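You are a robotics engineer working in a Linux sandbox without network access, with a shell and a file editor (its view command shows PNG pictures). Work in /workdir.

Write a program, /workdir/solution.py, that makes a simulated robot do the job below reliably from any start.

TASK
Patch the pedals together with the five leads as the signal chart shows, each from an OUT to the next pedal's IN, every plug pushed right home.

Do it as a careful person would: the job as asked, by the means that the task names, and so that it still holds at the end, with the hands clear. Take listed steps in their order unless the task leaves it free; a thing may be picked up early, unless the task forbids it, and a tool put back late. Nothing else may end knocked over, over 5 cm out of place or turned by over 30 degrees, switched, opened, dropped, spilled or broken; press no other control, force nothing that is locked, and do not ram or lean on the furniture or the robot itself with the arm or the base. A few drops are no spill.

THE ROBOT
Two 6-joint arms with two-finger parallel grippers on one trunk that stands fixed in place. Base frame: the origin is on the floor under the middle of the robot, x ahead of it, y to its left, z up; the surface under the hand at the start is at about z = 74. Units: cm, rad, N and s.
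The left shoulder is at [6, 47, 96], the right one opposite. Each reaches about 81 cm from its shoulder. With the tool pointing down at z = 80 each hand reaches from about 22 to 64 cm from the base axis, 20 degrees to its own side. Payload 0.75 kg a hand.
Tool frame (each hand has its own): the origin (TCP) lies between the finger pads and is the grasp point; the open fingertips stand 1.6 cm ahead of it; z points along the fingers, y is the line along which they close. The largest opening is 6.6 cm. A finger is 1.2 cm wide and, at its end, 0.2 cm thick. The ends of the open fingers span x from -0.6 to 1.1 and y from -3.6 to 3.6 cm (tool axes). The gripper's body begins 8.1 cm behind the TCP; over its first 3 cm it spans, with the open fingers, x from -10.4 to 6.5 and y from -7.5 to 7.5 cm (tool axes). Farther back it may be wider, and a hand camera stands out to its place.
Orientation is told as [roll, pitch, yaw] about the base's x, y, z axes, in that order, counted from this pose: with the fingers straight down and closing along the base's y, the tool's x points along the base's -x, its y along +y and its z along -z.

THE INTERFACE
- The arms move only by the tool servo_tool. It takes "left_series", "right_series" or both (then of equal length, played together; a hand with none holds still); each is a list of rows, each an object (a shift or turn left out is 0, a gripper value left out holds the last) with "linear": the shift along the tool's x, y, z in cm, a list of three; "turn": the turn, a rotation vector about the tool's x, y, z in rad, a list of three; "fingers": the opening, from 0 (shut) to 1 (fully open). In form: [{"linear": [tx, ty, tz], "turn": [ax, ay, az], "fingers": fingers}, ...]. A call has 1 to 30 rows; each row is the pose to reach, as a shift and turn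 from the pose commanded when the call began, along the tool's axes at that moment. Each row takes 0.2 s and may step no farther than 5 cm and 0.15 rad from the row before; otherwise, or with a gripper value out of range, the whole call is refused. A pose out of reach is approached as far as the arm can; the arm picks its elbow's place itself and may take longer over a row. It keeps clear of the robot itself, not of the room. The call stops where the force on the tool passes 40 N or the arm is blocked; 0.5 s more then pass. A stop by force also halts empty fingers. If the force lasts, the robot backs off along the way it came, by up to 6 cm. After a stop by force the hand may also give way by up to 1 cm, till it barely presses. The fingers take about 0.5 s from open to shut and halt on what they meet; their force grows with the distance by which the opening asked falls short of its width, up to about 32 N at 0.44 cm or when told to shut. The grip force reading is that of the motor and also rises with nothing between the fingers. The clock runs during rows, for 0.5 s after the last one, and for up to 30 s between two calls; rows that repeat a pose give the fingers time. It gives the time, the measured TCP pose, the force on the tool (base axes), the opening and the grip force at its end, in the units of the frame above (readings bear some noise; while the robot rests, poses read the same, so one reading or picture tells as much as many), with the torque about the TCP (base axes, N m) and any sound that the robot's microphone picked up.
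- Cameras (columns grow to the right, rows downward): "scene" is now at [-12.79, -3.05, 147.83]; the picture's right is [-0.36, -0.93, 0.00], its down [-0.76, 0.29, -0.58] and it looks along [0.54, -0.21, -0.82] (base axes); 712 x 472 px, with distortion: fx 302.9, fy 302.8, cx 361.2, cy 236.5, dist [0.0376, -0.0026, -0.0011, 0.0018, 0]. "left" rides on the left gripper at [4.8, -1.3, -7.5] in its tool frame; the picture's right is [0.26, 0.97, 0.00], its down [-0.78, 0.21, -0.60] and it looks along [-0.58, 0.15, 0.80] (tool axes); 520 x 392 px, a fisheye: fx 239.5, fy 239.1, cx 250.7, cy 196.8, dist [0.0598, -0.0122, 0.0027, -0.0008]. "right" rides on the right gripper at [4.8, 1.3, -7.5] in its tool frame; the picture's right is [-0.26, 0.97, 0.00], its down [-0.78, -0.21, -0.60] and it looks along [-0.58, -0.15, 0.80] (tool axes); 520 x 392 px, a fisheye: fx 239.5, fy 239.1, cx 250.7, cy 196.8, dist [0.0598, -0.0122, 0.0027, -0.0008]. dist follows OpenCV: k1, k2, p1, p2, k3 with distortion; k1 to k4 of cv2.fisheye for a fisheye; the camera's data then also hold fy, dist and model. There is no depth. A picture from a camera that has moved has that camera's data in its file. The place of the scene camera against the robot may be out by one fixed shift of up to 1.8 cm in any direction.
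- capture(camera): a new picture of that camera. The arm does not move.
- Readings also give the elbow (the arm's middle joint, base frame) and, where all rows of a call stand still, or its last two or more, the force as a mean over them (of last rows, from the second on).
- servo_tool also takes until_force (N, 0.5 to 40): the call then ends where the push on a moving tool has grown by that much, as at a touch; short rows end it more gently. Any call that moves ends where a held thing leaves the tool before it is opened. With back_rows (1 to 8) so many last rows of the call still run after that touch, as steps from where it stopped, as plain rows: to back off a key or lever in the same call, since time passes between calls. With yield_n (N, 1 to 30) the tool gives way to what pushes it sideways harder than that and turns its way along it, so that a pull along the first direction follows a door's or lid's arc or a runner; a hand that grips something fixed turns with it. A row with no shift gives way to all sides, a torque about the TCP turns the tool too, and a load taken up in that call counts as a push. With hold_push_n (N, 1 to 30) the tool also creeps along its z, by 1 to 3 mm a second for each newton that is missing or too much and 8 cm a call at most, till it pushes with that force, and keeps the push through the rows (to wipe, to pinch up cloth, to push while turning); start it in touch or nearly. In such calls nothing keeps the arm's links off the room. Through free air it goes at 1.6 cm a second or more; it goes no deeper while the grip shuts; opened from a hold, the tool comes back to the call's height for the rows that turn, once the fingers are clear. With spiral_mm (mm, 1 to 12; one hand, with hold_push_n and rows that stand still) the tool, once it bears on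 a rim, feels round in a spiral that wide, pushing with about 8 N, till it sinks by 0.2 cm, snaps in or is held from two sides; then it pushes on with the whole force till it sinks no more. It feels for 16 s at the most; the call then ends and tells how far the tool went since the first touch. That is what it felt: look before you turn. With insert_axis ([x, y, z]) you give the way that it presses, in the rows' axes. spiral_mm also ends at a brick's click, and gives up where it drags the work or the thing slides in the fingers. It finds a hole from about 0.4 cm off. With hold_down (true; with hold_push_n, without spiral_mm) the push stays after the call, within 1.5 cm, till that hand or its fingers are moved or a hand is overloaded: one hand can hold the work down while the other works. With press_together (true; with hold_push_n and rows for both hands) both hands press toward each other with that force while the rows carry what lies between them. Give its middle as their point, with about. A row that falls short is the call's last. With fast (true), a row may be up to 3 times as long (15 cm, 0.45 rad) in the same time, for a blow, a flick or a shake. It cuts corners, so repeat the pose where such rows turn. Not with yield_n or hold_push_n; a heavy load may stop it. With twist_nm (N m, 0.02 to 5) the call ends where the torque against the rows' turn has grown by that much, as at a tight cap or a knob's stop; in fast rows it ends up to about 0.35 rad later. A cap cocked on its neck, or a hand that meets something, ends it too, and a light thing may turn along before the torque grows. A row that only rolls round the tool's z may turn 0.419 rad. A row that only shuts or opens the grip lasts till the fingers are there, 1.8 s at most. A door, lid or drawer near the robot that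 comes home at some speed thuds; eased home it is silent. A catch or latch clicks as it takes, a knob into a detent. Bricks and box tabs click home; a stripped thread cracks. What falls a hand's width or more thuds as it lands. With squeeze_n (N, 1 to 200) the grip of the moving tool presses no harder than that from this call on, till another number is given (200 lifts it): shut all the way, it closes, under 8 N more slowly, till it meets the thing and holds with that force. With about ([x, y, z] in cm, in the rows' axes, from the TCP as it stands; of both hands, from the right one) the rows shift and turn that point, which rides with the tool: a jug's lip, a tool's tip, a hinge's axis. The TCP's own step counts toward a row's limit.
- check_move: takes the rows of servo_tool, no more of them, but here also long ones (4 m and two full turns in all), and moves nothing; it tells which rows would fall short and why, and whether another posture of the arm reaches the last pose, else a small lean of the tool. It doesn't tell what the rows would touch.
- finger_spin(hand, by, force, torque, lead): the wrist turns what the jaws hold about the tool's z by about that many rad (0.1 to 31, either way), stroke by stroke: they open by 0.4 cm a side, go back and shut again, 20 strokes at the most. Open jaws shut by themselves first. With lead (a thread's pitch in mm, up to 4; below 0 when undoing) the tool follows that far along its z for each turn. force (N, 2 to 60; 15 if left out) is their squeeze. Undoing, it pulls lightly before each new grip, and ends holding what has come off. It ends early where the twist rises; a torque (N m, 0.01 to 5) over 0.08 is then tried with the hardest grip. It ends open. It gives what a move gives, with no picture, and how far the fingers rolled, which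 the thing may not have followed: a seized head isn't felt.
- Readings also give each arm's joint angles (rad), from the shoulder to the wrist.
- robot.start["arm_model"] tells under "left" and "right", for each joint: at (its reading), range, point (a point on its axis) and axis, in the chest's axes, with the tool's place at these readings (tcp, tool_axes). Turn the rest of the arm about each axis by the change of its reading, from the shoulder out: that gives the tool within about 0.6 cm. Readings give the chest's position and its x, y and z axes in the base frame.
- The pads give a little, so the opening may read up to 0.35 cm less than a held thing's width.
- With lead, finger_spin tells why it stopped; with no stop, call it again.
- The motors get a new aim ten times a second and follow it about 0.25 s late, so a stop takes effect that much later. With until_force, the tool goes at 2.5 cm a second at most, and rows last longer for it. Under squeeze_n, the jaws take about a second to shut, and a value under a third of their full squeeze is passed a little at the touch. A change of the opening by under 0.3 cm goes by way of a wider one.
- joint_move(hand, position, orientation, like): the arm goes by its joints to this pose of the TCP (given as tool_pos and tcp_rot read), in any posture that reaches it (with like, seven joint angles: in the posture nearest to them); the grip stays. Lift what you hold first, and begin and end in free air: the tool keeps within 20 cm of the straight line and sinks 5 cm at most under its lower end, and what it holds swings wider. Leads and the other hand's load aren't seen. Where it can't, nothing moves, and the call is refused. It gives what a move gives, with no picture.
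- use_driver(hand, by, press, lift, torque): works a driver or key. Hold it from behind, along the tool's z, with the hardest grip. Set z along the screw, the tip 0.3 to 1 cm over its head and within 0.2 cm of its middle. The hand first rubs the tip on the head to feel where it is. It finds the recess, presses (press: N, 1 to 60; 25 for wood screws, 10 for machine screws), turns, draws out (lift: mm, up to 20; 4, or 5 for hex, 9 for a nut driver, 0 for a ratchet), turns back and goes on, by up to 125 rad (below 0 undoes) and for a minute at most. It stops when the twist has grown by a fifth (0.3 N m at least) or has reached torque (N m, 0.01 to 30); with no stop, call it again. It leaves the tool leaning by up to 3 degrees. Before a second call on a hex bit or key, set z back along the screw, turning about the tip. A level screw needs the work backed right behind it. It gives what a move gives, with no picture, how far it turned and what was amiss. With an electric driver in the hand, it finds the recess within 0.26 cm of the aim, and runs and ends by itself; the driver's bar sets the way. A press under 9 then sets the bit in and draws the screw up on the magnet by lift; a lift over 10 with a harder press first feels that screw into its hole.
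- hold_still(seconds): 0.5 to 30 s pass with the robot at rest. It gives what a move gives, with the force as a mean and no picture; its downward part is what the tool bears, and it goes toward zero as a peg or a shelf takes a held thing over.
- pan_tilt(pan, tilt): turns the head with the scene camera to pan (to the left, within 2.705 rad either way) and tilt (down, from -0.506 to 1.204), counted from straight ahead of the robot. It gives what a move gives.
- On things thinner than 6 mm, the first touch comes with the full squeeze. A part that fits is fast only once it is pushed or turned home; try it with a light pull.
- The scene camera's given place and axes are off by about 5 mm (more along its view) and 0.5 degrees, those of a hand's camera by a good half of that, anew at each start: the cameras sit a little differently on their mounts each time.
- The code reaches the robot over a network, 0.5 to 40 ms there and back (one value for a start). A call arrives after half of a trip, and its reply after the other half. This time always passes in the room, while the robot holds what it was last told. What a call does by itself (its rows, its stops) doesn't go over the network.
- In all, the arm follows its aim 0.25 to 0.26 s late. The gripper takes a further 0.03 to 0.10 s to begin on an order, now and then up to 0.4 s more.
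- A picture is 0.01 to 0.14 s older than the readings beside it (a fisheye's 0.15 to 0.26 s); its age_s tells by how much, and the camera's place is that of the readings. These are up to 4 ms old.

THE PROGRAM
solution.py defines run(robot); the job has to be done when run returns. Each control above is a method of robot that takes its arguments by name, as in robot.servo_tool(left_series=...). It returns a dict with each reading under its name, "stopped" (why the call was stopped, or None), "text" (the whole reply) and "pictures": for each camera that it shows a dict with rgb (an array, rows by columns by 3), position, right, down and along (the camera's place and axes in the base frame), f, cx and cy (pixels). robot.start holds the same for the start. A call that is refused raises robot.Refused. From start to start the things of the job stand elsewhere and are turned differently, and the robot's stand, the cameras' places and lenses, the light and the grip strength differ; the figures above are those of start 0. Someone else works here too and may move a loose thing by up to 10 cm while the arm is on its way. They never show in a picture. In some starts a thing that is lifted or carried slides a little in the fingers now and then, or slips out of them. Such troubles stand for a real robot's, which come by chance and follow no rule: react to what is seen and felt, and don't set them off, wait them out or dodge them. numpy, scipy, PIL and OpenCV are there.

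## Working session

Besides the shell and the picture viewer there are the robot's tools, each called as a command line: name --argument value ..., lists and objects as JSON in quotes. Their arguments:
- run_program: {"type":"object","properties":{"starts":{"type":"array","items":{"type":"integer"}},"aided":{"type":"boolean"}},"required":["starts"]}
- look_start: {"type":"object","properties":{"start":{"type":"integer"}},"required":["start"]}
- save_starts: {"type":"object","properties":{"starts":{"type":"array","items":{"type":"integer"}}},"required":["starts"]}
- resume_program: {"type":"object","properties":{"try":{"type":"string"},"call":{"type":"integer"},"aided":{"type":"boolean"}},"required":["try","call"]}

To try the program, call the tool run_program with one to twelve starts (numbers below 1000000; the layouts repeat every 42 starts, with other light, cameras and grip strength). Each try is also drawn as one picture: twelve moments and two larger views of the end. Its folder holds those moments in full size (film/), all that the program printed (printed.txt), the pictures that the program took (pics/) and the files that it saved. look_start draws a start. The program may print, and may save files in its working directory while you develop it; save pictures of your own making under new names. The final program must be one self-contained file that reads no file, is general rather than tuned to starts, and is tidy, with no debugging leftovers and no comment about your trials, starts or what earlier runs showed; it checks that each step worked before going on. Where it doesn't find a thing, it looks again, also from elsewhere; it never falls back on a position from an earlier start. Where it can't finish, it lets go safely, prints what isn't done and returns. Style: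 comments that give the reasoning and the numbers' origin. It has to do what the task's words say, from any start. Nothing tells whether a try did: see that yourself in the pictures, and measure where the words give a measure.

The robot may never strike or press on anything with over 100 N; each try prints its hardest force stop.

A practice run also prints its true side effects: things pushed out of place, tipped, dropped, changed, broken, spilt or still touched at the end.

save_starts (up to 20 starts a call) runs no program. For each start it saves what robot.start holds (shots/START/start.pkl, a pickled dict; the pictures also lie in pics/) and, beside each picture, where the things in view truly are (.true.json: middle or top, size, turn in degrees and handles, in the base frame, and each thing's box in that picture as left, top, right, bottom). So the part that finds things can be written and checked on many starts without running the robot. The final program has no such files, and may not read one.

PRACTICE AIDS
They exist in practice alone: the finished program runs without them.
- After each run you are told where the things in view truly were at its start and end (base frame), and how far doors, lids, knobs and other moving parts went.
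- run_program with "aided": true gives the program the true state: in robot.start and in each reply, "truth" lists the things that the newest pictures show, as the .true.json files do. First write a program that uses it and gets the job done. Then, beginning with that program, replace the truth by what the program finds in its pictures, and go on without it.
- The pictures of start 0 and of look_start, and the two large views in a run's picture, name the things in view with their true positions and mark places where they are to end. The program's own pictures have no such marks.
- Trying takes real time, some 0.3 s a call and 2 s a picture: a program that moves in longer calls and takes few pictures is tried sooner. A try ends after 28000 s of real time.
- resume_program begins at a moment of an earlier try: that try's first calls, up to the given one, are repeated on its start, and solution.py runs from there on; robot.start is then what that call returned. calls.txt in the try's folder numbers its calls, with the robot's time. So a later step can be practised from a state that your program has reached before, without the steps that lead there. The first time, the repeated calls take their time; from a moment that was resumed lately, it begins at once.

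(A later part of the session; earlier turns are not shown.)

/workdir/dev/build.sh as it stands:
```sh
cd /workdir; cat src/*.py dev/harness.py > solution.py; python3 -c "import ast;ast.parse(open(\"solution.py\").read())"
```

```bash
cd /workdir && cat src/d_job.py
```

```text
# ---------------------------------------------------------------- planning

def arc(board, link):
    """Where a finished lead hangs, as (ahead, left) from the jacks: 30 cm of cable make a V 17 deep."""
    first, second = (board.offset(jack) for jack in link)
    back = span(-1, -17, 1)
    inward = np.interp(-back, (5, 9, 13, 17), (0, .08, .24, .48)) * (second - first)
    return np.r_[np.c_[back, first + inward], np.c_[back, second - inward]]


def hindrance(points, place, heading):
    """From 0 to 3: how badly cable at these points is in the way of gripping a plug there."""
    body = place[:2] + np.outer(span(-3, 3, 1), ahead(heading)[:2])
    return np.clip(3.5 - np.linalg.norm(points[:, None] - body, axis=-1).min(), 0, 3) ** 2 / 3


def plan(board, links, done, plugs):
    """Which plug of which untouched lead goes into which jack next: (lead, pose, jack).

    Finished leads hang over the table where the others lie, so all orders are weighed: a lead should not
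    cover those still to come, nor should its second plug be dragged under those before it.
    """
    arcs = {link: arc(board, link) for link in links}
    lying = {lead: [(board.local(pose[:3]), pose[3] - board.pose[3]) for pose in poses]
             for lead, poses in plugs.items()}

    @functools.cache
    def covered(link, lead, plug):
        return hindrance(arcs[link], *lying[lead][plug])

    @functools.cache
    def stranded(link, jack, side):
        # The stiff cable swings the second plug out to about 13 from the first, close to the board.
        return hindrance(arcs[link], np.array([-7.5, board.offset(jack) + 13 * side]), .9 * side)

    @functools.cache
    def best(leads, hung):
        choices = []
        for lead, link in itertools.product(leads, set(links) - hung):
            rest = best(leads - {lead}, hung | {link})[0]
            for plug, jack in itertools.product(range(len(lying[lead])), link):
                (place, heading), other = lying[lead][plug], lying[lead][plug - 1][0]
                onward = np.sign(board.offset(sum(link) - jack) - board.offset(jack))
                side = np.sign((other - place) @ leftward(heading)) or onward
                cost = .003 * (place[1] - board.offset(jack)) ** 2 + 4 * (side != onward)
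                cost += sum(covered(old, lead, plug) + .4 * covered(old, lead, plug - 1)
                            + stranded(old, jack, side) for old in hung)
                choices.append((cost + rest, lead, plug, jack))
        return min(choices, default=(0.,))

    cost, lead, plug, jack = best(frozenset(plugs), frozenset(done))
    say('plan', round(cost, 1), lead, plug, jack)  #D
    return lead, plugs[lead][plug], jack


# The platform that the arms stand on, and points on the outside of a hand (tool axes).
PLATFORM = np.array([[-30, -70, 60], [18., 70, 83]])
HAND = np.vstack([grid((-10.4, -3, 6.5), (-2.5, 2.5), (-8.1, -11)), grid((-3, 3), (-7.5, -4, 4, 7.5), (-8.1, -11))]
                 + [(piece[:4] + share * (piece[4:] - piece[:4]))
                    for side in (1, -1) for piece in finger_pieces(2.8, side) for share in (0, .25, .5, .75)])


def clearance(points, low, high):
    """The least distance of the points from a box, negative inside."""
    outside = np.maximum(low - points, points - high)
    return np.min(np.linalg.norm(np.maximum(outside, 0), axis=1) + np.minimum(outside.max(1), 0))


def grip_place(pose, axes, opening=0.):
    """Where the tool stands with its lowest fingertip on the table and its pads on a plug's barrel."""
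    tips = grid((-.15, 1.05), (-opening / 2, opening / 2), [1.6]) @ axes.T
    height = pose[2] - PLUG_RADIUS - tips[:, 2].min()
    # The pads meet the barrel at the height of its axis, 0.45 to the camera's side of the tool's z.
    pad = axes @ (.45, 0, 0) + axes[:, 2] * (pose[2] - height - .45 * axes[2, 0]) / axes[2, 2]
    return pose[:3] + GRIP * ahead(pose[3]) - pad


# ---------------------------------------------------------------- the job

class Grip:
    """A plug in a hand: its middle and its axis in tool axes, and the tool's pitch against that axis."""

    def __init__(self, arm, lead, pose, pitch):
        place, axes = arm.pose()
        self.arm, self.lead, self.pitch = arm, lead, pitch
        self.middle, self.axis = (pose[:3] - place) @ axes, ahead(pose[3]) @ axes

    @property
    def tip(self):
        return self.middle + TIP * self.axis

    def pose(self):
        place, axes = self.arm.pose()
        axis = axes @ self.axis
        return np.r_[place + axes @ self.middle, np.arctan2(axis[1], axis[0])]

    def tool_for(self, tip, heading, roll):
        """The tool's pose that puts the plug level, at this heading, with its tip there."""
        axes = attitude(self.pitch, heading, roll)
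        axes = turned(np.cross(axes @ self.axis, ahead(heading))) @ axes
        return tip - axes @ self.tip, axes


class Job:
    def __init__(self, robot):
        self.robot, self.reply = robot, robot.start
        self.arms = [Arm(self, 'left'), Arm(self, 'right')]
        self.head_error = 0.
        self.board, self.links = None, []
        self.seated = {}  # jack: the lead whose plug was seen home in it

    def call(self, name, **arguments):
        reply = getattr(self.robot, name)(**arguments)
        if 'left_tool_pos' in reply:
            self.reply = reply
        return reply

    def look(self, arm, tag=''):
        view = arm.view(self.call('capture', camera=arm.name)['pictures'][arm.name])
        note(tag=tag, eye=view.eye, axes=view.axes, board=self.board.pose, pose=arm.pose(), mask=np.packbits(view.image[..., 3] > 0))  #D
        return view

    def overview(self):
        view = View(self.call('capture', camera='scene')['pictures']['scene'])
        view.eye[2] -= self.head_error
        note(tag='scene', eye=view.eye, axes=view.axes)  #D
        return view

    def park(self, arm):
        """Straight up out of the cables, then aside, out of the head camera's view."""
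        place, axes = arm.pose()
        goal = np.array([33., 44 * arm.side, 100])
        if np.linalg.norm(place - goal) > 4:
            arm.go(goal, attitude(0), via=[(np.r_[place[:2], max(place[2], 90)], axes)], speed=4.5)

    # ------------------------------------------------------------ getting ready

    def read_room(self):
        for pan, tilt in ((0, .9), (.15, .75), (-.15, .75), (0, 1.05)):
            self.call('pan_tilt', pan=pan, tilt=tilt)
            view = self.overview()
            board, score = find_board(view)
            chain = read_chart(view, board) if score > .5 else None
            if chain:
                # The pedals' known spacing gives the head camera's true height over the table.
                self.head_error = board.pose[2] - TABLE_Z - JACK_HEIGHT
                board.pose[2] -= self.head_error
                order = [board.pedals.index(name) for name in chain]
                self.board, self.links = board, [(2 * a + 1, 2 * b) for a, b in zip(order, order[1:])]
                return
        raise Trouble('the pedals and their chart could not be made out')

    def viewpoint(self, arm, back, left, up, pitch_deg, swing_deg=0, roll_deg=0):
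        place = laid(self.board.pose, np.array([[-back, left, up]]))[0, 0]
        pitch, swing, roll = np.radians([pitch_deg, swing_deg * arm.side, roll_deg * arm.side])
        return place, attitude(pitch, self.board.pose[3] + swing, roll)

    def calibrate(self, arm):
        """Find the camera against the fingers, then the arm against the jacks from three sides."""
        for pitch in (0, .3, -.25):
            if pitch:
                arm.go(arm.pose()[0], attitude(pitch))
            views, openings = [], []
            for opening in (1.2, FULL_OPENING):
                arm.fingers(opening)
                views.append(View(self.call('capture', camera=arm.name)['pictures'][arm.name]))
                views[-1].eye, views[-1].axes = arm.mount
                openings.append(arm.get('opening'))
            shift = camera_shift(views, openings)
            if shift is not None:
                arm.camera_shift = shift
                break
        sightings = []
        for back, left, *rest in ((8, 16, 10, 35), (13, 2, 12, 35, -10, -15), (8, 10.5, 4.5, 20, 0, -10)):
            arm.go(*self.viewpoint(arm, back, left * arm.side, *rest), speed=4)
            view = self.look(arm, 'cal')
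            rings = find_jacks(view, self.board, 2.5 if sightings else 6)
            if len(rings) < 2:
                break
            sightings.append((view, np.array([self.board.jack(jack) for jack in rings]),
                              np.array([pixel for pixel, _ in rings.values()])))
            miss = arm.calibrate(sightings)
        self.park(arm)
        if len(sightings) < 3 or miss > 1.5:
            raise Trouble(f'the {arm.name} hand did not see the jacks where the head did')
        say('calibrated', arm.name, np.degrees(arm.joint_error), arm.base_error, arm.camera_shift, miss)  #D

    # ------------------------------------------------------------ finding things

    def survey(self):
        """With the arms aside, find the board again and the plugs that lie loose: {lead: poses}."""
        for arm in self.arms:
            self.park(arm)
        view = self.overview()
        board, score = match_board(view, self.board, 1.5)
        if score < .65:
            board, score = max((board, score), match_board(view, self.board, 12), key=lambda match: match[1])
        if score < .5:
            raise Trouble('the board is not to be seen')
        self.board = board
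        view.hide(board.corners(.3))
        view.hide(grid((0, PLATFORM[1, 0]), (-70, 70), [PLATFORM[1, 2]]))
        for jack in self.seated:
            view.hide(plug_corners(board.plug(jack))[0])
        wanted = {lead: 2 - list(self.seated.values()).count(lead) for lead in LEADS}
        low, high = (17, board.pose[1] - 58), (board.pose[0] + BOARD_DEPTH + 2, board.pose[1] + 58)
        found = [(score, lead, pose) for lead in LEADS if wanted[lead]
                 for pose, score in find_plugs(view, lead, low, high)]
        plugs, taken = {}, []
        for score, lead, pose in sorted(found, key=lambda match: -match[0]):
            barrel = pose[:3] - 1.8 * ahead(pose[3])
            if score > .55 and wanted[lead] and all(np.linalg.norm(barrel - other) > 1.3 for other in taken):
                plugs.setdefault(lead, []).append(pose)
                wanted[lead] -= 1
                say('  seen', lead, pose, round(score, 2))  #D
            taken.append(barrel)
        say('board', board.pose, truth('pedalboard'))  #D
        return plugs

    def sight_board(self, view, reach, least=1):
        """Put the board where this hand's picture shows its free jacks; returns the rings found."""
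        for jack in self.seated:
            view.hide(plug_corners(self.board.plug(jack))[0])
        rings = find_jacks(view, self.board, reach, skip=self.seated)
        if len(rings) >= least:
            before = self.board  #D
            self.board = fit_board(view, self.board, rings)
            say('  rings', {k: round(q, 2) for k, (p, q) in rings.items()}, 'moved', self.board.pose - before.pose)  #D
        return rings

    # ------------------------------------------------------------ one plug

    def crowding(self, place, axes, but=None):
        """A cost for the hand coming near the platform, the board or a seated plug."""
        points = place + HAND @ axes.T
        local, half = self.board.local(points), BOARD_LENGTH / 2
        gaps = [clearance(points, *PLATFORM) - .7,
                clearance(local, (-.3, -half, -5), (BOARD_DEPTH, half, 3.2)),
                clearance(local, (1.2, -half, -5), (BOARD_DEPTH, half, 4.5))]
        gaps += [clearance(local - (0, self.board.offset(jack), 0), (-4.5, -.65, -.65), (0, .65, .65))
                 for jack in self.seated if jack != but]
        return 8 * np.sum(np.maximum(.7 - np.array(gaps), 0) ** 2)

    def choose(self, pose, jack):
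        """The arm and its leans (pitch, roll at the plug, roll at the jack) that suit both ends best."""
        choices = []
        for arm, pitch in itertools.product(self.arms, np.radians((-10, -3, 4, 11, 18, 25, 30))):
            def at_plug(roll):
                axes = attitude(pitch, pose[3], roll)
                place = grip_place(pose, axes)
                return arm.strain(place, axes, 53) + self.crowding(place, axes) + 60 * roll ** 2, roll

            def at_jack(roll):
                axes = attitude(pitch, self.board.pose[3], roll)
                place = grip_place(self.board.plug(jack), axes)
                return arm.strain(place, axes, 50) + 10 * roll ** 2, roll

            first = min(map(at_plug, (0, .15, -.15)))
            second = min(map(at_jack, -arm.side * np.radians((0, 10, 20, 30))))
            cost = first[0] + second[0] + 25 * (pitch - .3) ** 2
            choices.append((cost, arm, pitch, first[1], second[1]))
        say('choose', [(round(c[0], 1), c[1].name, np.degrees(c[2:]).round()) for c in sorted(choices, key=lambda c: c[0])[:1]])  #D
        return min(choices, key=lambda choice: choice[0])

    def pick(self, arm, lead, pose, pitch, roll):
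        """Grip a plug that lies on the table."""
        def over(height):
            axes = attitude(pitch, pose[3], roll)
            return grip_place(pose, axes, 3) + height * UP, axes

        place, axes = over(7.5)
        arm.go(place, axes, via=[(np.r_[place[:2], 90], axes)], speed=4, opening=3)
        pose, score = match_plug(self.look(arm, 'hover ' + lead), lead, pose, 2.4, .3, .3, .12)
        say('  hover', pose, round(score, 2))  #D
        if score < .55:
            raise Trouble(f'the {lead} plug is no longer where it was')
        # Shut fingers slip past any cable that hangs over the plug, and push it aside as they open.
        arm.play([arm.command] * 3, .1)
        place, axes = over(1.6)
        arm.go(place, axes, via=[over(6)], speed=2)
        arm.fingers(3)
        view = self.look(arm, 'low ' + lead)
        pose, score = match_plug(view, lead, pose, .8, .15, .25, .1)
        say('  low', pose, round(score, 2), 'z', match_bent(view, lead, pose, np.zeros(5), (.1, .05, .2, 0, 0)), truth(lead + ' plug'))  #D
        if score < .5:
            raise Trouble(f'the {lead} plug moved as the fingers came near')
        arm.go(*over(.5), via=[over(1.3)], speed=.8)
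        for height in span(.1, -.8, .3):
            place, axes = over(height)
            arm.go(place, axes, speed=.4, free=False)
            if arm.pose()[0][2] > place[2] + .17:
                break
        arm.relax()
        touch = arm.pose()[0][2] - over(0)[0][2]  #D
        arm.fingers(0)
        if not arm.holding():
            raise Trouble(f"the fingers shut to {arm.get('opening')} on the {lead} plug")
        # The pads have squared the plug; the picture tells where along it they hold.
        place, axes = arm.pose()
        axis = np.cross(axes[:, 1], UP)
        pose[3] = np.arctan2(axis[1], axis[0])
        pose[:3] -= leftward(pose[3]) * ((pose[:3] - place) @ axes[:, 1]) / (leftward(pose[3]) @ axes[:, 1])
        view = self.look(arm, 'held ' + lead)
        change, score = match_bent(view, lead, pose, grid(span(-.8, .8, .2), [0], [0], [0], [0]), (.1, .06, 0, .015, 0))
        say('  held', 'touch %.2f %.2f' % (touch, place[2] - over(0)[0][2]), arm.get('opening'), change, round(score, 2), 'nod', match_bent(view, lead, pose, change, (.1, .06, 0, .015, .03)), truth(lead + ' plug'))  #D
        if score < .45:
            raise Trouble(f'what the fingers hold does not look like the {lead} plug')
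        pose[:3] += change[0] * ahead(pose[3]) + change[1] * leftward(pose[3])
        grip = Grip(arm, lead, pose, pitch)
        note(grip=(grip.middle, grip.axis), lead=lead)  #D
        return grip

    def carry(self, grip, *move, **options):
        reply = grip.arm.go(*move, **options)
        if not grip.arm.holding() or grip.arm.get('finger_force') < 5:
            raise Trouble(f'the {grip.lead} plug slipped out of the fingers')
        if reply['stopped']:
            raise Trouble(f"carrying the {grip.lead} plug was stopped: {reply['stopped']}")

    def look_past(self, grip, tag):
        """A picture by the hand that holds a plug, with that plug masked, and how it sits in the fingers."""
        view, pose = self.look(grip.arm, tag + ' ' + grip.lead), grip.pose()
        change, score = match_bent(view, grip.lead, pose, grid(span(-.8, .8, .2), [0], [0], [0], [0]), (.1, .06, 0, .015, .03))
        say('  in hand', change, round(score, 2))  #D
        for corners in plug_corners(pose):
            view.hide(corners)
        return view

    def line_up(self, grip, jack, roll):
        """Carry a plug to its jack, and find the jack from above and again from close by."""
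        arm = grip.arm

        def at(gap, left=0., up=0.):
            tip = self.board.plug(jack, TIP - gap)[:3] + left * leftward(self.board.pose[3]) + up * UP
            return grip.tool_for(tip, self.board.pose[3], roll)

        # Lined up, the ring is half behind a finger; it shows between the two from a little aside.
        aside = .8 * (arm.mount[0] + arm.camera_shift)[1]
        place, axes = arm.pose()
        high = at(4, aside, 4.5)
        via = [(np.r_[place[:2], high[0][2]], axes)]
        beyond = self.board.local(place)[0] + 8
        if beyond > 0:
            via.append((via[0][0] - beyond * ahead(self.board.pose[3]), axes))
        self.carry(grip, *high, via=via, speed=2)
        if not self.sight_board(self.look_past(grip, 'high'), 2.5):
            raise Trouble('the jacks are no longer where they were')
        self.carry(grip, *at(3.5, aside), via=[at(4.5, aside, 3), at(4.5, aside)], speed=1.2)
        if jack not in self.sight_board(self.look_past(grip, 'stage'), .8):
            say('  TARGET RING NOT SEEN')  #D
        self.carry(grip, *at(2), speed=.6)
        self.carry(grip, *at(1.1), speed=.6)
        self.carry(grip, *at(.5), speed=.6)
        view = self.look_past(grip, 'gap')
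        middle = self.board.offset(jack) - (2.5 - jack // 2) * PEDAL_PITCH
        say('  face', match_face(view, self.board, jack // 2, (middle - 1.5, -1.1), (middle + 1.5, 2.7), .1, np.zeros(2), .5), 'miss', self.board.local(grip.pose()[:3] + TIP * ahead(grip.pose()[3])) - (0, self.board.offset(jack), 0), 'TRUE', true_miss(grip.lead, self.board.offset(jack)))  #D

    def push(self, grip, jack, roll):
        """Push along the jack's axis, harder by steps while the plug stalls; returns the depth reached."""
        arm, way = grip.arm, ahead(self.board.pose[3])
        mouth = self.board.jack(jack)

        def depth_now():
            return (grip.pose()[:3] - mouth) @ way + TIP

        force, depth = 0., depth_now()
        for _ in range(25):
            step = .4 if depth < .6 or force else .6
            place, axes = grip.tool_for(mouth + (depth + step) * way, self.board.pose[3], roll)
            reply = arm.press(place, axes, way, force, axes @ grip.tip)
            gain, depth = depth_now() - depth, depth_now()
            say('  push %.0f depth %.2f' % (force, depth), 'off', self.board.local(arm.pose()[0] - place + self.board.pose[:3])[1:], 'rot', np.degrees(turn_of(arm.pose()[1] @ axes.T)).round(1), np.round(arm.get('force')), 'TRUE', true_miss(grip.lead, self.board.offset(jack)))  #D
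            if 'snap' in reply['text'] or reply['stopped'] or depth > HOME_DEPTH + .6 or not arm.holding():
                break
            if gain < .15:
                if force >= (4 if depth < 1 else 18):
                    break
                force += 2
        arm.relax()
        return depth

    def depth_of(self, view, lead, jack):
        """How deep a plug sits in its jack, or None if it is not seen there."""
        change, score = match_bent(view, lead, self.board.plug(jack), grid(span(-2.6, .4, .2), [0], [0], [0], [0]),
                                   (.1, .05, 0, .02, 0), front=.1)
        say('  seat', change, round(score, 2), 'TRUE', true_miss(lead, self.board.offset(jack)))  #D
        return HOME_DEPTH + change[0] if score > .5 and abs(change[1]) < .5 else None

    def let_go(self, arm, lead, jack):
        """Open, rise clear, and look how deep the plug sits."""
        arm.fingers(2.6)
        place, axes = arm.pose()
        arm.go(place + 7 * UP - 1.5 * ahead(self.board.pose[3]), axes, via=[(place + 3 * UP, axes)], speed=1.5)
        view = self.look(arm, 'seat ' + lead)
        rings = find_jacks(view, self.board, 2, skip={jack, *self.seated})
        if rings:
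            self.board = fit_board(view, self.board, rings)
        say('  rings', list(rings))  #D
        return self.depth_of(view, lead, jack)

    def put_down(self, grip, roll):
        """Back off from the board and lay the plug on the table."""
        arm, way = grip.arm, ahead(self.board.pose[3])
        place, axes = arm.pose()
        back = place - way * max(0, self.board.local(place)[0] + 11)
        pose = np.r_[(back + axes @ grip.middle)[:2], TABLE_Z + PLUG_RADIUS + .25, grip.pose()[3]]
        arm.go(*grip.tool_for(pose[:3] + TIP * ahead(pose[3]), pose[3], 0), via=[(back, axes)], speed=1.2, free=False)
        arm.fingers(2.6)

    def plug_in(self, lead, pose, jack):
        _, arm, pitch, first_roll, roll = self.choose(pose, jack)
        try:
            grip = self.pick(arm, lead, pose, pitch, first_roll)
            self.line_up(grip, jack, roll)
            if self.push(grip, jack, roll) < 1:
                self.look_past(grip, 'rim')
                raise Trouble(f'the {lead} plug met the rim of {self.board.name(jack)}')
        except Trouble:
            if arm.holding() and arm.pose()[0][2] > 77.5:
                self.put_down(grip, roll)
            else:
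                arm.fingers(2.6)
            raise
        depth = self.let_go(arm, lead, jack)
        say('RESULT', lead, jack, depth)  #D
        self.seated[jack] = lead

    def step(self):
        plugs = self.survey()
        for link in self.links:
            for jack, other in (link, link[::-1]):
                if jack not in self.seated and other in self.seated:
                    lead = self.seated[other]
                    if lead not in plugs:
                        raise Trouble(f'the second {lead} plug is not to be seen')
                    return self.plug_in(lead, plugs[lead][0], jack)
        if not plugs:
            raise Trouble('no loose plug is to be seen')
        done = [link for link in self.links if link[0] in self.seated]
        self.plug_in(*plan(self.board, self.links, done, plugs))

    def work(self):
        for arm in self.arms:
            self.park(arm)
        self.read_room()
        for arm in self.arms:
            self.calibrate(arm)
        troubles = []
        while len(self.seated) < 10 and len(troubles) < 5:
            try:
                self.step()
            except Trouble as trouble:
                troubles.append(trouble)
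                say('TROUBLE', trouble)  #D
        self.survey()
        print(len(self.seated), 'seated;', len(troubles), 'troubles')


def run(robot):
    Job(robot).work()
```

```bash
cd /workdir && sh dev/build.sh && ls runs
```

```text
002_start1
005_start0
006_start0
007_start0
007_start13
007_start35
007_start8
008_start0
009_start0
009_start42
009_start84
010_start84
011_start0
011_start35
012_start0
012_start35
013_start0
014_start100
014_start101
014_start102
014_start103
014_start104
014_start105
014_start106
014_start107
```

run_program --starts '[108,109]' --aided true

```text
start 108: the program ran to its end; ended at 488 s after 313 calls; force stops 0; side effects: none; picture: runs/015_start108/film.png
truly, at the start (base frame, cm): red patch lead middle [22.0, 32.2, 74.3]; red plug middle [33.4, 28.1, 74.6], turned -122.0 degrees; red plug middle [30.7, 23.7, 74.6], turned -122.0 degrees; yellow patch lead middle [19.8, 6.5, 74.3]; yellow plug middle [30.9, 11.2, 74.6], turned -80.0 degrees; yellow plug middle [31.8, 6.1, 74.6], turned -80.0 degrees; blue patch lead middle [22.6, -3.4, 74.3]; blue plug middle [34.2, 0.1, 74.6], turned -86.0 degrees; blue plug middle [34.6, -5.1, 74.6], turned -86.0 degrees; white patch lead middle [22.9, -18.0, 74.3]; white plug middle [34.7, -15.5, 74.6], turned -90.0 degrees; white plug middle [34.7, -20.7, 74.6], turned -90.0 degrees; green patch lead middle [25.7, -31.1, 74.3]; green plug middle [37.1, -27.2, 74.6], turned -83.0 degrees; green plug middle [37.7, -32.4, 74.6], turned -83.0 degrees; pedalboard middle [50.7, -1.5, 78.5], turned -88.0 degrees
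truly, at the end (base frame, cm): red patch lead middle [22.0, 32.2, 74.3]; red plug middle [33.4, 28.1, 74.6], turned -122.0 degrees; red plug middle [30.7, 23.7, 74.6], turned -122.0 degrees; yellow patch lead middle [32.7, 11.6, 76.9]; yellow plug middle [43.4, 19.4, 78.6], turned -88.0 degrees; yellow plug middle [44.0, 4.7, 78.6], turned -88.0 degrees; blue patch lead middle [32.9, 2.6, 77.2]; blue plug middle [43.8, 10.3, 78.6], turned -87.0 degrees; blue plug middle [44.3, -4.5, 78.6], turned -88.0 degrees; white patch lead middle [33.7, -16.0, 76.9]; white plug middle [44.5, -8.1, 78.6], turned -88.0 degrees; white plug middle [44.9, -22.9, 78.6], turned -88.0 degrees; green patch lead middle [32.3, -25.9, 76.1]; green plug middle [42.2, -25.5, 74.7], turned -109.0 degrees; green plug middle [45.1, -26.5, 78.6], turned -88.0 degrees; scrap tray middle [31.5, 80.3, 75.5], turned -90.0 degrees
7 seated; 5 troubles

start 109: the program ran to its end; ended at 218 s after 116 calls; force stops 0; side effects: none; picture: runs/015_start109/film.png
truly, at the start (base frame, cm): red patch lead middle [21.2, 9.9, 74.4]; red plug middle [32.9, 13.5, 74.6], turned -86.0 degrees; red plug middle [33.1, 8.1, 74.7], turned -85.0 degrees; yellow patch lead middle [30.4, 7.2, 74.3]; yellow plug middle [42.1, 10.1, 74.6], turned -89.0 degrees; yellow plug middle [42.2, 4.9, 74.6], turned -89.0 degrees; blue patch lead middle [28.4, -10.8, 74.5]; blue plug middle [37.9, -3.2, 74.6], turned -62.0 degrees; blue plug middle [40.1, -7.7, 74.7], turned -63.0 degrees; white patch lead middle [28.7, -14.4, 74.5]; white plug middle [41.4, -15.3, 74.6], turned -105.0 degrees; white plug middle [38.6, -20.4, 74.6], turned -104.0 degrees; green patch lead middle [21.2, -34.1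, 74.3]; green plug middle [32.3, -29.4, 74.6], turned -79.0 degrees; green plug middle [33.3, -34.5, 74.6], turned -79.0 degrees; pedalboard middle [54.7, -1.9, 78.5], turned -88.0 degrees
truly, at the end (base frame, cm): red patch lead middle [35.1, 12.2, 75.8]; red plug middle [47.7, 13.5, 78.6], turned -88.0 degrees; red plug middle [45.5, 6.9, 74.7], turned -102.0 degrees; yellow patch lead middle [30.4, 8.6, 74.3]; yellow plug middle [42.1, 10.1, 74.6], turned -92.0 degrees; yellow plug middle [42.2, 6.2, 74.6], turned -93.0 degrees; blue patch lead middle [28.4, -10.8, 74.5]; blue plug middle [37.9, -3.2, 74.6], turned -62.0 degrees; blue plug middle [40.1, -7.7, 74.7], turned -63.0 degrees; white patch lead middle [28.7, -14.4, 74.5]; white plug middle [41.4, -15.3, 74.6], turned -105.0 degrees; white plug middle [38.6, -20.4, 74.6], turned -104.0 degrees; green patch lead middle [21.2, -34.1, 74.3]; green plug middle [32.3, -29.4, 74.6], turned -79.0 degrees; green plug middle [33.3, -34.5, 74.6], turned -79.0 degrees; scrap tray middle [36.5, 75.3, 75.5], turned -90.0 degrees
1 seated; 5 troubles
```

```bash
cd /workdir && grep -v -E "^[0-9]+ (left|right) to " runs/015_start108/say.txt | cut -c1-260 | head -150
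```

```text
8 fingers [ 0.3  -0.07 -0.21] [ 0.6 -1.4  0.2 -1.8 -0.6  1.9 -0.3  1.4]
15 calibrated left [ 1.4   0.16  0.21 -1.27  1.43 -1.82] [ 1.41 -0.24  0.65] [ 0.3  -0.07 -0.21] 0.2794871502400156
19 fingers [ 0.15  0.21 -0.05] [-0.7 -0.6 -0.  -0.7  0.3  0.4  0.4  0.9]
26 calibrated right [-1.53 -0.81 -0.33  4.55 -0.03  1.84] [-0.18 -0.6  -0.46] [ 0.15  0.21 -0.05] 0.3160898334852362
27   seen blue [34.51 -0.24 74.65  0.08] 0.89
27   seen blue [34.86 -5.47 74.65  0.08] 0.89
27   seen green [ 37.99 -32.94  74.65   0.11] 0.84
27   seen green [ 37.31 -27.77  74.65   0.1 ] 0.84
27   seen white [ 35.04 -21.2   74.65   0.  ] 0.83
27   seen white [ 35.07 -15.98  74.65  -0.  ] 0.82
27   seen red [33.76 28.19 74.65 -0.5 ] 0.77
27   seen yellow [32.09  5.79 74.65  0.2 ] 0.76
27   seen yellow [31.15 10.95 74.65  0.19] 0.76
27   seen red [30.93 23.69 74.65 -0.5 ] 0.76
27 board [45.   -1.96 78.6   0.04] [(50.7, -1.5, 78.5, 2.0, 0)]
27 plan 1.7 yellow 0 4
27 choose [(np.float64(0.3), 'left', array([ 18.,   0., -10.]))]
29   hover [32.04  5.89 74.65  0.18] 0.86
33   low [32.36  6.14 74.65  0.18] 0.72 z (array([ 0.15,  0.04, -0.2 ,  0.  ,  0.  ]), 0.7281198501586914) [(30.9, 11.2, 74.6, 10.0, 90), (31.8, 6.3, 74.6, 11.0, 90)]
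38   held touch 0.47 0.48 1.16 [0.03 0.04 0.   0.   0.  ] 0.71 nod (array([ 0.03,  0.04,  0.  ,  0.01, -0.01]), 0.7166804075241089) [(30.9, 11.2, 74.6, 10.0, 90), (31.8, 6.3, 74.7, 11.0, 90)]
40   in hand [ 0.03  0.    0.    0.   -0.01] 0.63
40   rings {6: 0.87, 7: 0.79, 8: 0.85, 9: 0.76} moved [ 0.2  -0.4   0.   -0.01]
42   in hand [ 0.03  0.    0.    0.   -0.01] 0.71
42   rings {4: 0.85, 7: 0.66, 8: 0.85, 9: 0.78} moved [ 0.27  0.09  0.   -0.  ]
46   in hand [ 0.   -0.01  0.    0.   -0.02] 0.68
46   face (array([ 0.15, -0.01]), 0.7122378945350647) miss [-0.47 -0.06 -0.05] TRUE d -0.29 l -0.15 v -0.10 yaw 0 tilt 90
47   push 0 depth -0.00 off [-0.02  0.03] rot [-0.  -0.1 -0.1] [-9. 10.  4.] TRUE d 0.11 l -0.17 v 0.00 yaw 0 tilt 90
48   push 0 depth 0.19 off [ 0.02 -0.02] rot [-0.1  0.3  0.1] [-12.  12.   5.] TRUE d 0.32 l -0.08 v 0.06 yaw 0 tilt 89
49   push 0 depth 0.23 off [-0.   -0.01] rot [-0.1  0.6  0.3] [-16.  16.   6.] TRUE d 0.32 l -0.08 v 0.06 yaw 0 tilt 89
50   push 2 depth 0.35 off [ 0.03 -0.02] rot [0.  0.6 0.4] [-10.  10.   5.] TRUE d 0.51 l -0.02 v 0.00 yaw 1 tilt 90
51   push 4 depth 1.02 off [ 0.06 -0.04] rot [-0.3  0.1  0.3] [-8.  5.  4.] TRUE d 1.12 l -0.00 v 0.00 yaw 0 tilt 90
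52   push 4 depth 1.59 off [ 0.06 -0.02] rot [-0.2 -0.1  0.2] [-14.  14.   1.] TRUE d 1.72 l -0.02 v -0.06 yaw 0 tilt 91
53   push 4 depth 1.77 off [ 0.03 -0.02] rot [-0.2  0.3  0.4] [-20.  17.   4.] TRUE d 1.92 l 0.03 v 0.00 yaw 1 tilt 90
54   push 4 depth 1.83 off [ 0.02 -0.  ] rot [-0.1  0.6  0.5] [-23.  19.   5.] TRUE d 1.92 l 0.03 v 0.00 yaw 1 tilt 90
55   push 6 depth 1.91 off [-0.01 -0.04] rot [0.2 0.7 0.5] [-26.  21.   6.] TRUE d 2.02 l 0.03 v 0.00 yaw 1 tilt 90
56   push 8 depth 2.25 off [-0.   -0.05] rot [-0.   0.5  0.3] [-24.  18.   4.] TRUE d 2.32 l 0.02 v -0.06 yaw 1 tilt 91
57   push 8 depth 2.57 off [ 0.01 -0.05] rot [0.1 0.4 0.5] [-25.  19.   4.] TRUE d 2.72 l 0.00 v -0.06 yaw 1 tilt 91
58      | heard: snap
58   push 8 depth 2.90 off [ 0.04 -0.05] rot [-0.   0.3  0.3] [-24.  17.   4.] TRUE d 3.02 l -0.01 v -0.06 yaw 1 tilt 91
62   rings [2, 3, 5, 6, 7]
62   seat [ 0.08 -0.06  0.    0.01  0.  ] 0.71 TRUE d 3.02 l -0.01 v -0.06 yaw 1 tilt 91
62 RESULT yellow 4 3.075
64   seen blue [34.89 -5.48 74.65  0.08] 0.89
64   seen green [ 37.96 -32.93  74.65   0.11] 0.84
64   seen green [ 37.29 -27.78  74.65   0.11] 0.84
64   seen white [ 35.04 -21.21  74.65   0.  ] 0.83
64   seen white [ 35.06 -16.    74.65  -0.01] 0.82
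64   seen red [33.73 28.22 74.65 -0.49] 0.77
64   seen red [30.95 23.68 74.65 -0.5 ] 0.75
64   seen yellow [34.19 15.46 74.65  0.89] 0.73
64   seen blue [21.56 -0.88 74.65  3.16] 0.62
64 board [44.99 -1.98 78.6   0.04] [(50.7, -1.5, 78.5, 2.0, 0)]
64 choose [(np.float64(0.0), 'left', array([18.,  0., -0.]))]
66   hover [33.82 15.56 74.65  0.89] 0.77
70   low [34.39 15.69 74.65  0.94] 0.76 z (array([ 0.08,  0.01, -0.1 ,  0.  ,  0.  ]), 0.7656633853912354) [(34.0, 15.6, 74.7, 54.0, 90), (44.0, 4.6, 78.6, 3.0, 91)]
75   held touch 0.51 0.52 1.25 [ 0.12  0.09  0.   -0.    0.  ] 0.69 nod (array([ 0.12,  0.09,  0.  , -0.01,  0.01]), 0.6932128667831421) [(34.0, 15.7, 74.7, 54.0, 90), (44.0, 4.6, 78.6, 3.0, 91)]
77   in hand [-0.03 -0.01  0.    0.02  0.  ] 0.67
77   rings {5: 0.73, 6: 0.8} moved [ 0.38 -0.45  0.   -0.  ]
79   in hand [-0.03 -0.03  0.    0.01  0.  ] 0.7
79   rings {1: 0.82, 5: 0.67} moved [ 0.03  0.47  0.   -0.  ]
83   in hand [-0.05 -0.04  0.    0.01 -0.01] 0.68
83   face (array([-0.04,  0.  ]), 0.6026633977890015) miss [-0.58  0.07 -0.01] TRUE d -0.66 l 0.13 v 0.10 yaw 1 tilt 90
84   push 0 depth -0.20 off [ 0.   -0.03] rot [ 0.2 -0.   0.2] [-9.  8.  2.] TRUE d -0.36 l 0.12 v 0.10 yaw 1 tilt 90
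85   push 0 depth 0.17 off [-0.01 -0.05] rot [0.3 0.1 0.2] [-9.  9.  3.] TRUE d 0.04 l 0.10 v 0.00 yaw 1 tilt 90
86   push 0 depth 0.53 off [-0.03 -0.11] rot [0.2 0.  0. ] [-10.   7.   2.] TRUE d 0.33 l 0.09 v 0.00 yaw 1 tilt 90
87   push 0 depth 0.80 off [-0.08 -0.08] rot [0.3 0.2 0.1] [-10.   9.   1.] TRUE d 0.63 l 0.08 v 0.00 yaw 1 tilt 90
88   push 0 depth 1.10 off [-0.05 -0.09] rot [0.3 0.3 0. ] [-12.   8.   2.] TRUE d 0.93 l 0.07 v 0.00 yaw 1 tilt 90
89   push 0 depth 1.28 off [-0.09 -0.09] rot [0.3 0.5 0.2] [-14.   9.   6.] TRUE d 1.03 l 0.07 v 0.00 yaw 1 tilt 90
90   push 0 depth 1.58 off [-0.08 -0.09] rot [0.3 0.4 0.1] [-14.   8.   3.] TRUE d 1.33 l 0.06 v 0.00 yaw 1 tilt 90
91   push 0 depth 1.84 off [-0.09 -0.09] rot [0.4 0.4 0.2] [-12.   8.   4.] TRUE d 1.63 l 0.05 v 0.00 yaw 1 tilt 90
92   push 0 depth 1.97 off [-0.12 -0.14] rot [0.2 0.8 0.4] [-12.   3.   7.] TRUE d 1.73 l 0.04 v 0.00 yaw 1 tilt 90
93   push 2 depth 2.01 off [-0.11 -0.15] rot [0.1 0.8 0.4] [-12.   4.   6.] TRUE d 1.73 l 0.04 v 0.00 yaw 1 tilt 90
94   push 4 depth 2.06 off [-0.14 -0.15] rot [-0.1  0.7  0.6] [-12.   3.   6.] TRUE d 1.83 l 0.04 v 0.00 yaw 1 tilt 90
95   push 6 depth 2.09 off [-0.14 -0.15] rot [0.  0.9 0.5] [-23.  12.   4.] TRUE d 1.83 l 0.04 v 0.00 yaw 1 tilt 90
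96   push 8 depth 2.39 off [-0.12 -0.14] rot [-0.4  0.4  0.6] [-15.   5.   2.] TRUE d 2.13 l 0.03 v 0.00 yaw 1 tilt 90
97   push 8 depth 2.72 off [-0.09 -0.15] rot [-0.4  0.3  0.4] [-22.  10.   3.] TRUE d 2.43 l 0.02 v 0.00 yaw 1 tilt 90
98      | heard: snap
98   push 8 depth 3.10 off [-0.11 -0.14] rot [-0.3  0.3  0.1] [-22.  10.   2.] TRUE d 2.83 l 0.01 v 0.00 yaw 1 tilt 90
102   rings [0, 2, 3]
102   seat [ 0.1   0.01  0.   -0.01  0.  ] 0.73 TRUE d 2.83 l -0.05 v 0.00 yaw 0 tilt 90
102 RESULT yellow 1 3.1
104   seen blue [34.51 -0.25 74.65  0.08] 0.89
104   seen blue [34.91 -5.47 74.65  0.08] 0.89
104   seen green [ 37.96 -32.92  74.65   0.11] 0.85
104   seen green [ 37.3  -27.78  74.65   0.11] 0.84
104   seen white [ 35.04 -21.21  74.65   0.  ] 0.82
104   seen white [ 35.06 -16.    74.65  -0.01] 0.82
104   seen red [33.75 28.21 74.65 -0.5 ] 0.77
104   seen red [30.97 23.68 74.65 -0.5 ] 0.75
104 board [45.05 -1.95 78.6   0.03] [(50.8, -1.5, 78.5, 2.0, 0)]
104 plan 1.7 blue 0 3
104 choose [(np.float64(0.0), 'left', array([18.,  0., -0.]))]
106   hover [34.36 -0.22 74.65  0.06] 0.91
110   low [34.68  0.   74.65  0.06] 0.85 z (array([ 0.12,  0.01, -0.15,  0.  ,  0.  ]), 0.8542373776435852) [(34.2, 0.2, 74.6, 4.0, 90), (34.6, -5.1, 74.6, 4.0, 90)]
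115   held touch 0.49 0.53 1.14 [0.1  0.06 0.   0.01 0.  ] 0.83 nod (array([0.1 , 0.06, 0.  , 0.01, 0.01]), 0.8316819667816162) [(34.2, 0.3, 74.7, 5.0, 91), (34.6, -5.1, 74.6, 4.0, 90)]
117   in hand [-0.03  0.    0.    0.01  0.  ] 0.76
117   rings {0: 0.68, 6: 0.88, 7: 0.75, 8: 0.73} moved [-0.12 -0.3   0.    0.01]
119   in hand [-0.03  0.    0.    0.01  0.  ] 0.77
119   rings {3: 0.86, 6: 0.88, 7: 0.73} moved [ 0.35  0.15  0.   -0.01]
123   in hand [-0.03 -0.01  0.    0.01  0.  ] 0.72
123   face (array([0.04, 0.03]), 0.7682857513427734) miss [-0.53  0.   -0.03] TRUE d -0.79 l 0.03 v -0.06 yaw 1 tilt 91
124   push 0 depth -0.14 off [-0.03 -0.03] rot [-0.1 -0.2  0.2] [-10.  12.   3.] TRUE d -0.39 l 0.01 v 0.04 yaw 1 tilt 91
125   push 0 depth 0.14 off [ 0.05 -0.01] rot [-0.1 -0.1  0.2] [-10.  11.   2.] TRUE d -0.09 l 0.00 v 0.04 yaw 1 tilt 91
126   push 0 depth 0.48 off [ 0.04 -0.06] rot [-0.1 -0.1  0.3] [-10.  12.   3.] TRUE d 0.21 l 0.09 v 0.00 yaw 1 tilt 90
127   push 0 depth 0.75 off [ 0.02 -0.06] rot [0.1 0.  0.3] [-9. 12.  2.] TRUE d 0.51 l 0.08 v 0.00 yaw 1 tilt 90
128   push 0 depth 1.13 off [ 0.   -0.11] rot [0.  0.2 0.3] [-11.  13.   2.] TRUE d 0.91 l -0.03 v 0.00 yaw 1 tilt 90
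129   push 0 depth 1.31 off [-0.04 -0.11] rot [0.  0.2 0.4] [-15.  14.   4.] TRUE d 1.11 l -0.04 v 0.00 yaw 1 tilt 90
130   push 0 depth 1.47 off [-0.06 -0.09] rot [0.1 0.4 0.5] [-13.  13.   4.] TRUE d 1.21 l -0.04 v 0.00 yaw 1 tilt 90
131   push 0 depth 1.67 off [-0.02 -0.09] rot [0.1 0.3 0.5] [-12.  10.   4.] TRUE d 1.41 l 0.05 v 0.00 yaw 1 tilt 90
132   push 0 depth 1.88 off [-0.04 -0.09] rot [0.1 0.4 0.5] [-15.  15.   4.] TRUE d 1.61 l 0.04 v 0.00 yaw 1 tilt 90
133   push 0 depth 1.96 off [-0.04 -0.09] rot [0.1 0.5 0.6] [-17.  15.   6.] TRUE d 1.71 l 0.04 v 0.00 yaw 1 tilt 90
134   push 2 depth 1.98 off [-0.06 -0.08] rot [0.2 0.7 0.5] [-17.  16.   5.] TRUE d 1.71 l 0.04 v 0.00 yaw 1 tilt 90
135   push 4 depth 2.05 off [-0.06 -0.09] rot [0.2 0.6 0.6] [-15.  10.   6.] TRUE d 1.81 l 0.04 v 0.00 yaw 1 tilt 90
136   push 6 depth 2.10 off [-0.05 -0.09] rot [0.3 0.6 0.5] [-22.  16.   4.] TRUE d 1.81 l 0.04 v 0.00 yaw 1 tilt 90
137   push 8 depth 2.29 off [-0.02 -0.09] rot [0.1 0.5 0.5] [-18.   9.   3.] TRUE d 2.01 l 0.03 v 0.00 yaw 1 tilt 90
138   push 8 depth 2.44 off [-0.01 -0.11] rot [0.  0.4 0.3] [-21.  13.   4.] TRUE d 2.21 l 0.02 v 0.00 yaw 1 tilt 90
139   push 8 depth 2.68 off [-0.02 -0.11] rot [0.  0.4 0.3] [-21.  12.   2.] TRUE d 2.41 l 0.02 v 0.00 yaw 1 tilt 90
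140   push 8 depth 3.01 off [ 0.   -0.09] rot [-0.1  0.3  0.2] [-22.  14.   2.] TRUE d 2.71 l 0.01 v 0.00 yaw 1 tilt 90
141      | heard: snap
141   push 8 depth 3.19 off [ 0.   -0.09] rot [0.  0.4 0.2] [-24.  16.   3.] TRUE d 2.91 l -0.00 v 0.00 yaw 1 tilt 90
145   rings [2, 5]
145   seat [ 0.1  -0.04  0.   -0.01  0.  ] 0.8 TRUE d 2.91 l -0.00 v 0.00 yaw 1 tilt 90
145 RESULT blue 3 3.1
147   seen green [ 37.96 -32.95  74.65   0.11] 0.85
147   seen green [ 37.31 -27.78  74.65   0.11] 0.84
147   seen blue [35.7  -5.6  74.65 -0.85] 0.83
147   seen white [ 35.02 -21.2   74.65   0.  ] 0.83
147   seen white [ 35.07 -15.98  74.65  -0.01] 0.82
147   seen red [33.75 28.21 74.65 -0.5 ] 0.78
147   seen red [30.93 23.69 74.65 -0.5 ] 0.75
147 board [45.08 -1.9  78.6   0.02] [(50.8, -1.5, 78.5, 2.0, 0)]
147 choose [(np.float64(0.4), 'right', array([18.,  0., 10.]))]
149   hover [35.5  -5.57 74.65 -0.87] 0.86
153   low [35.55 -5.57 74.65 -0.87] 0.87 z (array([ 0.3 , -0.06, -0.4 ,  0.  ,  0.  ]), 0.8774998188018799) [(43.8, 10.2, 78.6, 3.0, 90), (35.3, -5.3, 74.7, -50.0, 90)]
160   held touch -0.04 -0.02 1.19 [0.05 0.01 0.   0.   0.  ] 0.83 nod (array([ 0.05,  0.03,  0.  , -0.  , -0.04]), 0.8368470668792725) [(43.8, 10.2, 78.6, 3.0, 90), (35.3, -5.3, 74.7, -50.0, 90)]
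162   in hand [ 0.03  0.01  0.   -0.01 -0.04] 0.71
162   rings {0: 0.71, 2: 0.77, 6: 0.74} moved [-0.02 -0.02  0.    0.02]
164   in hand [ 0.03  0.    0.   -0.01 -0.04] 0.74
164   rings {2: 0.72, 6: 0.87, 11: 0.72} moved [ 0.   -0.02  0.   -0.01]
168   in hand [-0.1   0.    0.   -0.01 -0.15] 0.73
168   face (array([-0.08,  0.03]), 0.7984752655029297) miss [-0.6  -0.02 -0.06] TRUE d -0.61 l -0.11 v -0.04 yaw -1 tilt 89
169   push 0 depth -0.27 off [0.   0.01] rot [ 0.2  0.2 -0. ] [ -8. -10.   4.] TRUE d -0.30 l 0.04 v -0.04 yaw 0 tilt 89
170   push 0 depth 0.10 off [ 0.05 -0.01] rot [0.4 0.1 0. ] [-10. -13.   2.] TRUE d -0.00 l 0.03 v -0.04 yaw 0 tilt 89
171   push 0 depth 0.37 off [0.09 0.02] rot [ 0.2  0.1 -0.1] [ -8. -11.   5.] TRUE d 0.30 l -0.04 v 0.00 yaw -1 tilt 90
172   push 0 depth 0.73 off [ 0.09 -0.01] rot [ 0.4 -0.1 -0.2] [-11. -14.   3.] TRUE d 0.70 l 0.04 v -0.16 yaw -1 tilt 91
173   push 0 depth 1.12 off [ 0.09 -0.01] rot [ 0.3 -0.  -0.4] [-15. -18.   5.] TRUE d 1.10 l 0.03 v -0.16 yaw -1 tilt 91
174   push 0 depth 1.23 off [ 0.17 -0.06] rot [ 0.1  0.4 -0.4] [-17. -20.   6.] TRUE d 1.20 l 0.03 v -0.22 yaw -1 tilt 92
175   push 2 depth 1.44 off [ 0.11 -0.05] rot [-0.1  0.3  0.2] [-13. -13.   4.] TRUE d 1.40 l 0.02 v -0.22 yaw -1 tilt 92
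176   push 2 depth 1.63 off [ 0.11 -0.04] rot [-0.   0.3  0. ] [-17. -18.   4.] TRUE d 1.60 l 0.01 v -0.22 yaw -1 tilt 92
177   push 2 depth 1.77 off [ 0.11 -0.04] rot [ 0.   0.5 -0.1] [-19. -20.   4.] TRUE d 1.70 l 0.01 v -0.22 yaw -1 tilt 92
```

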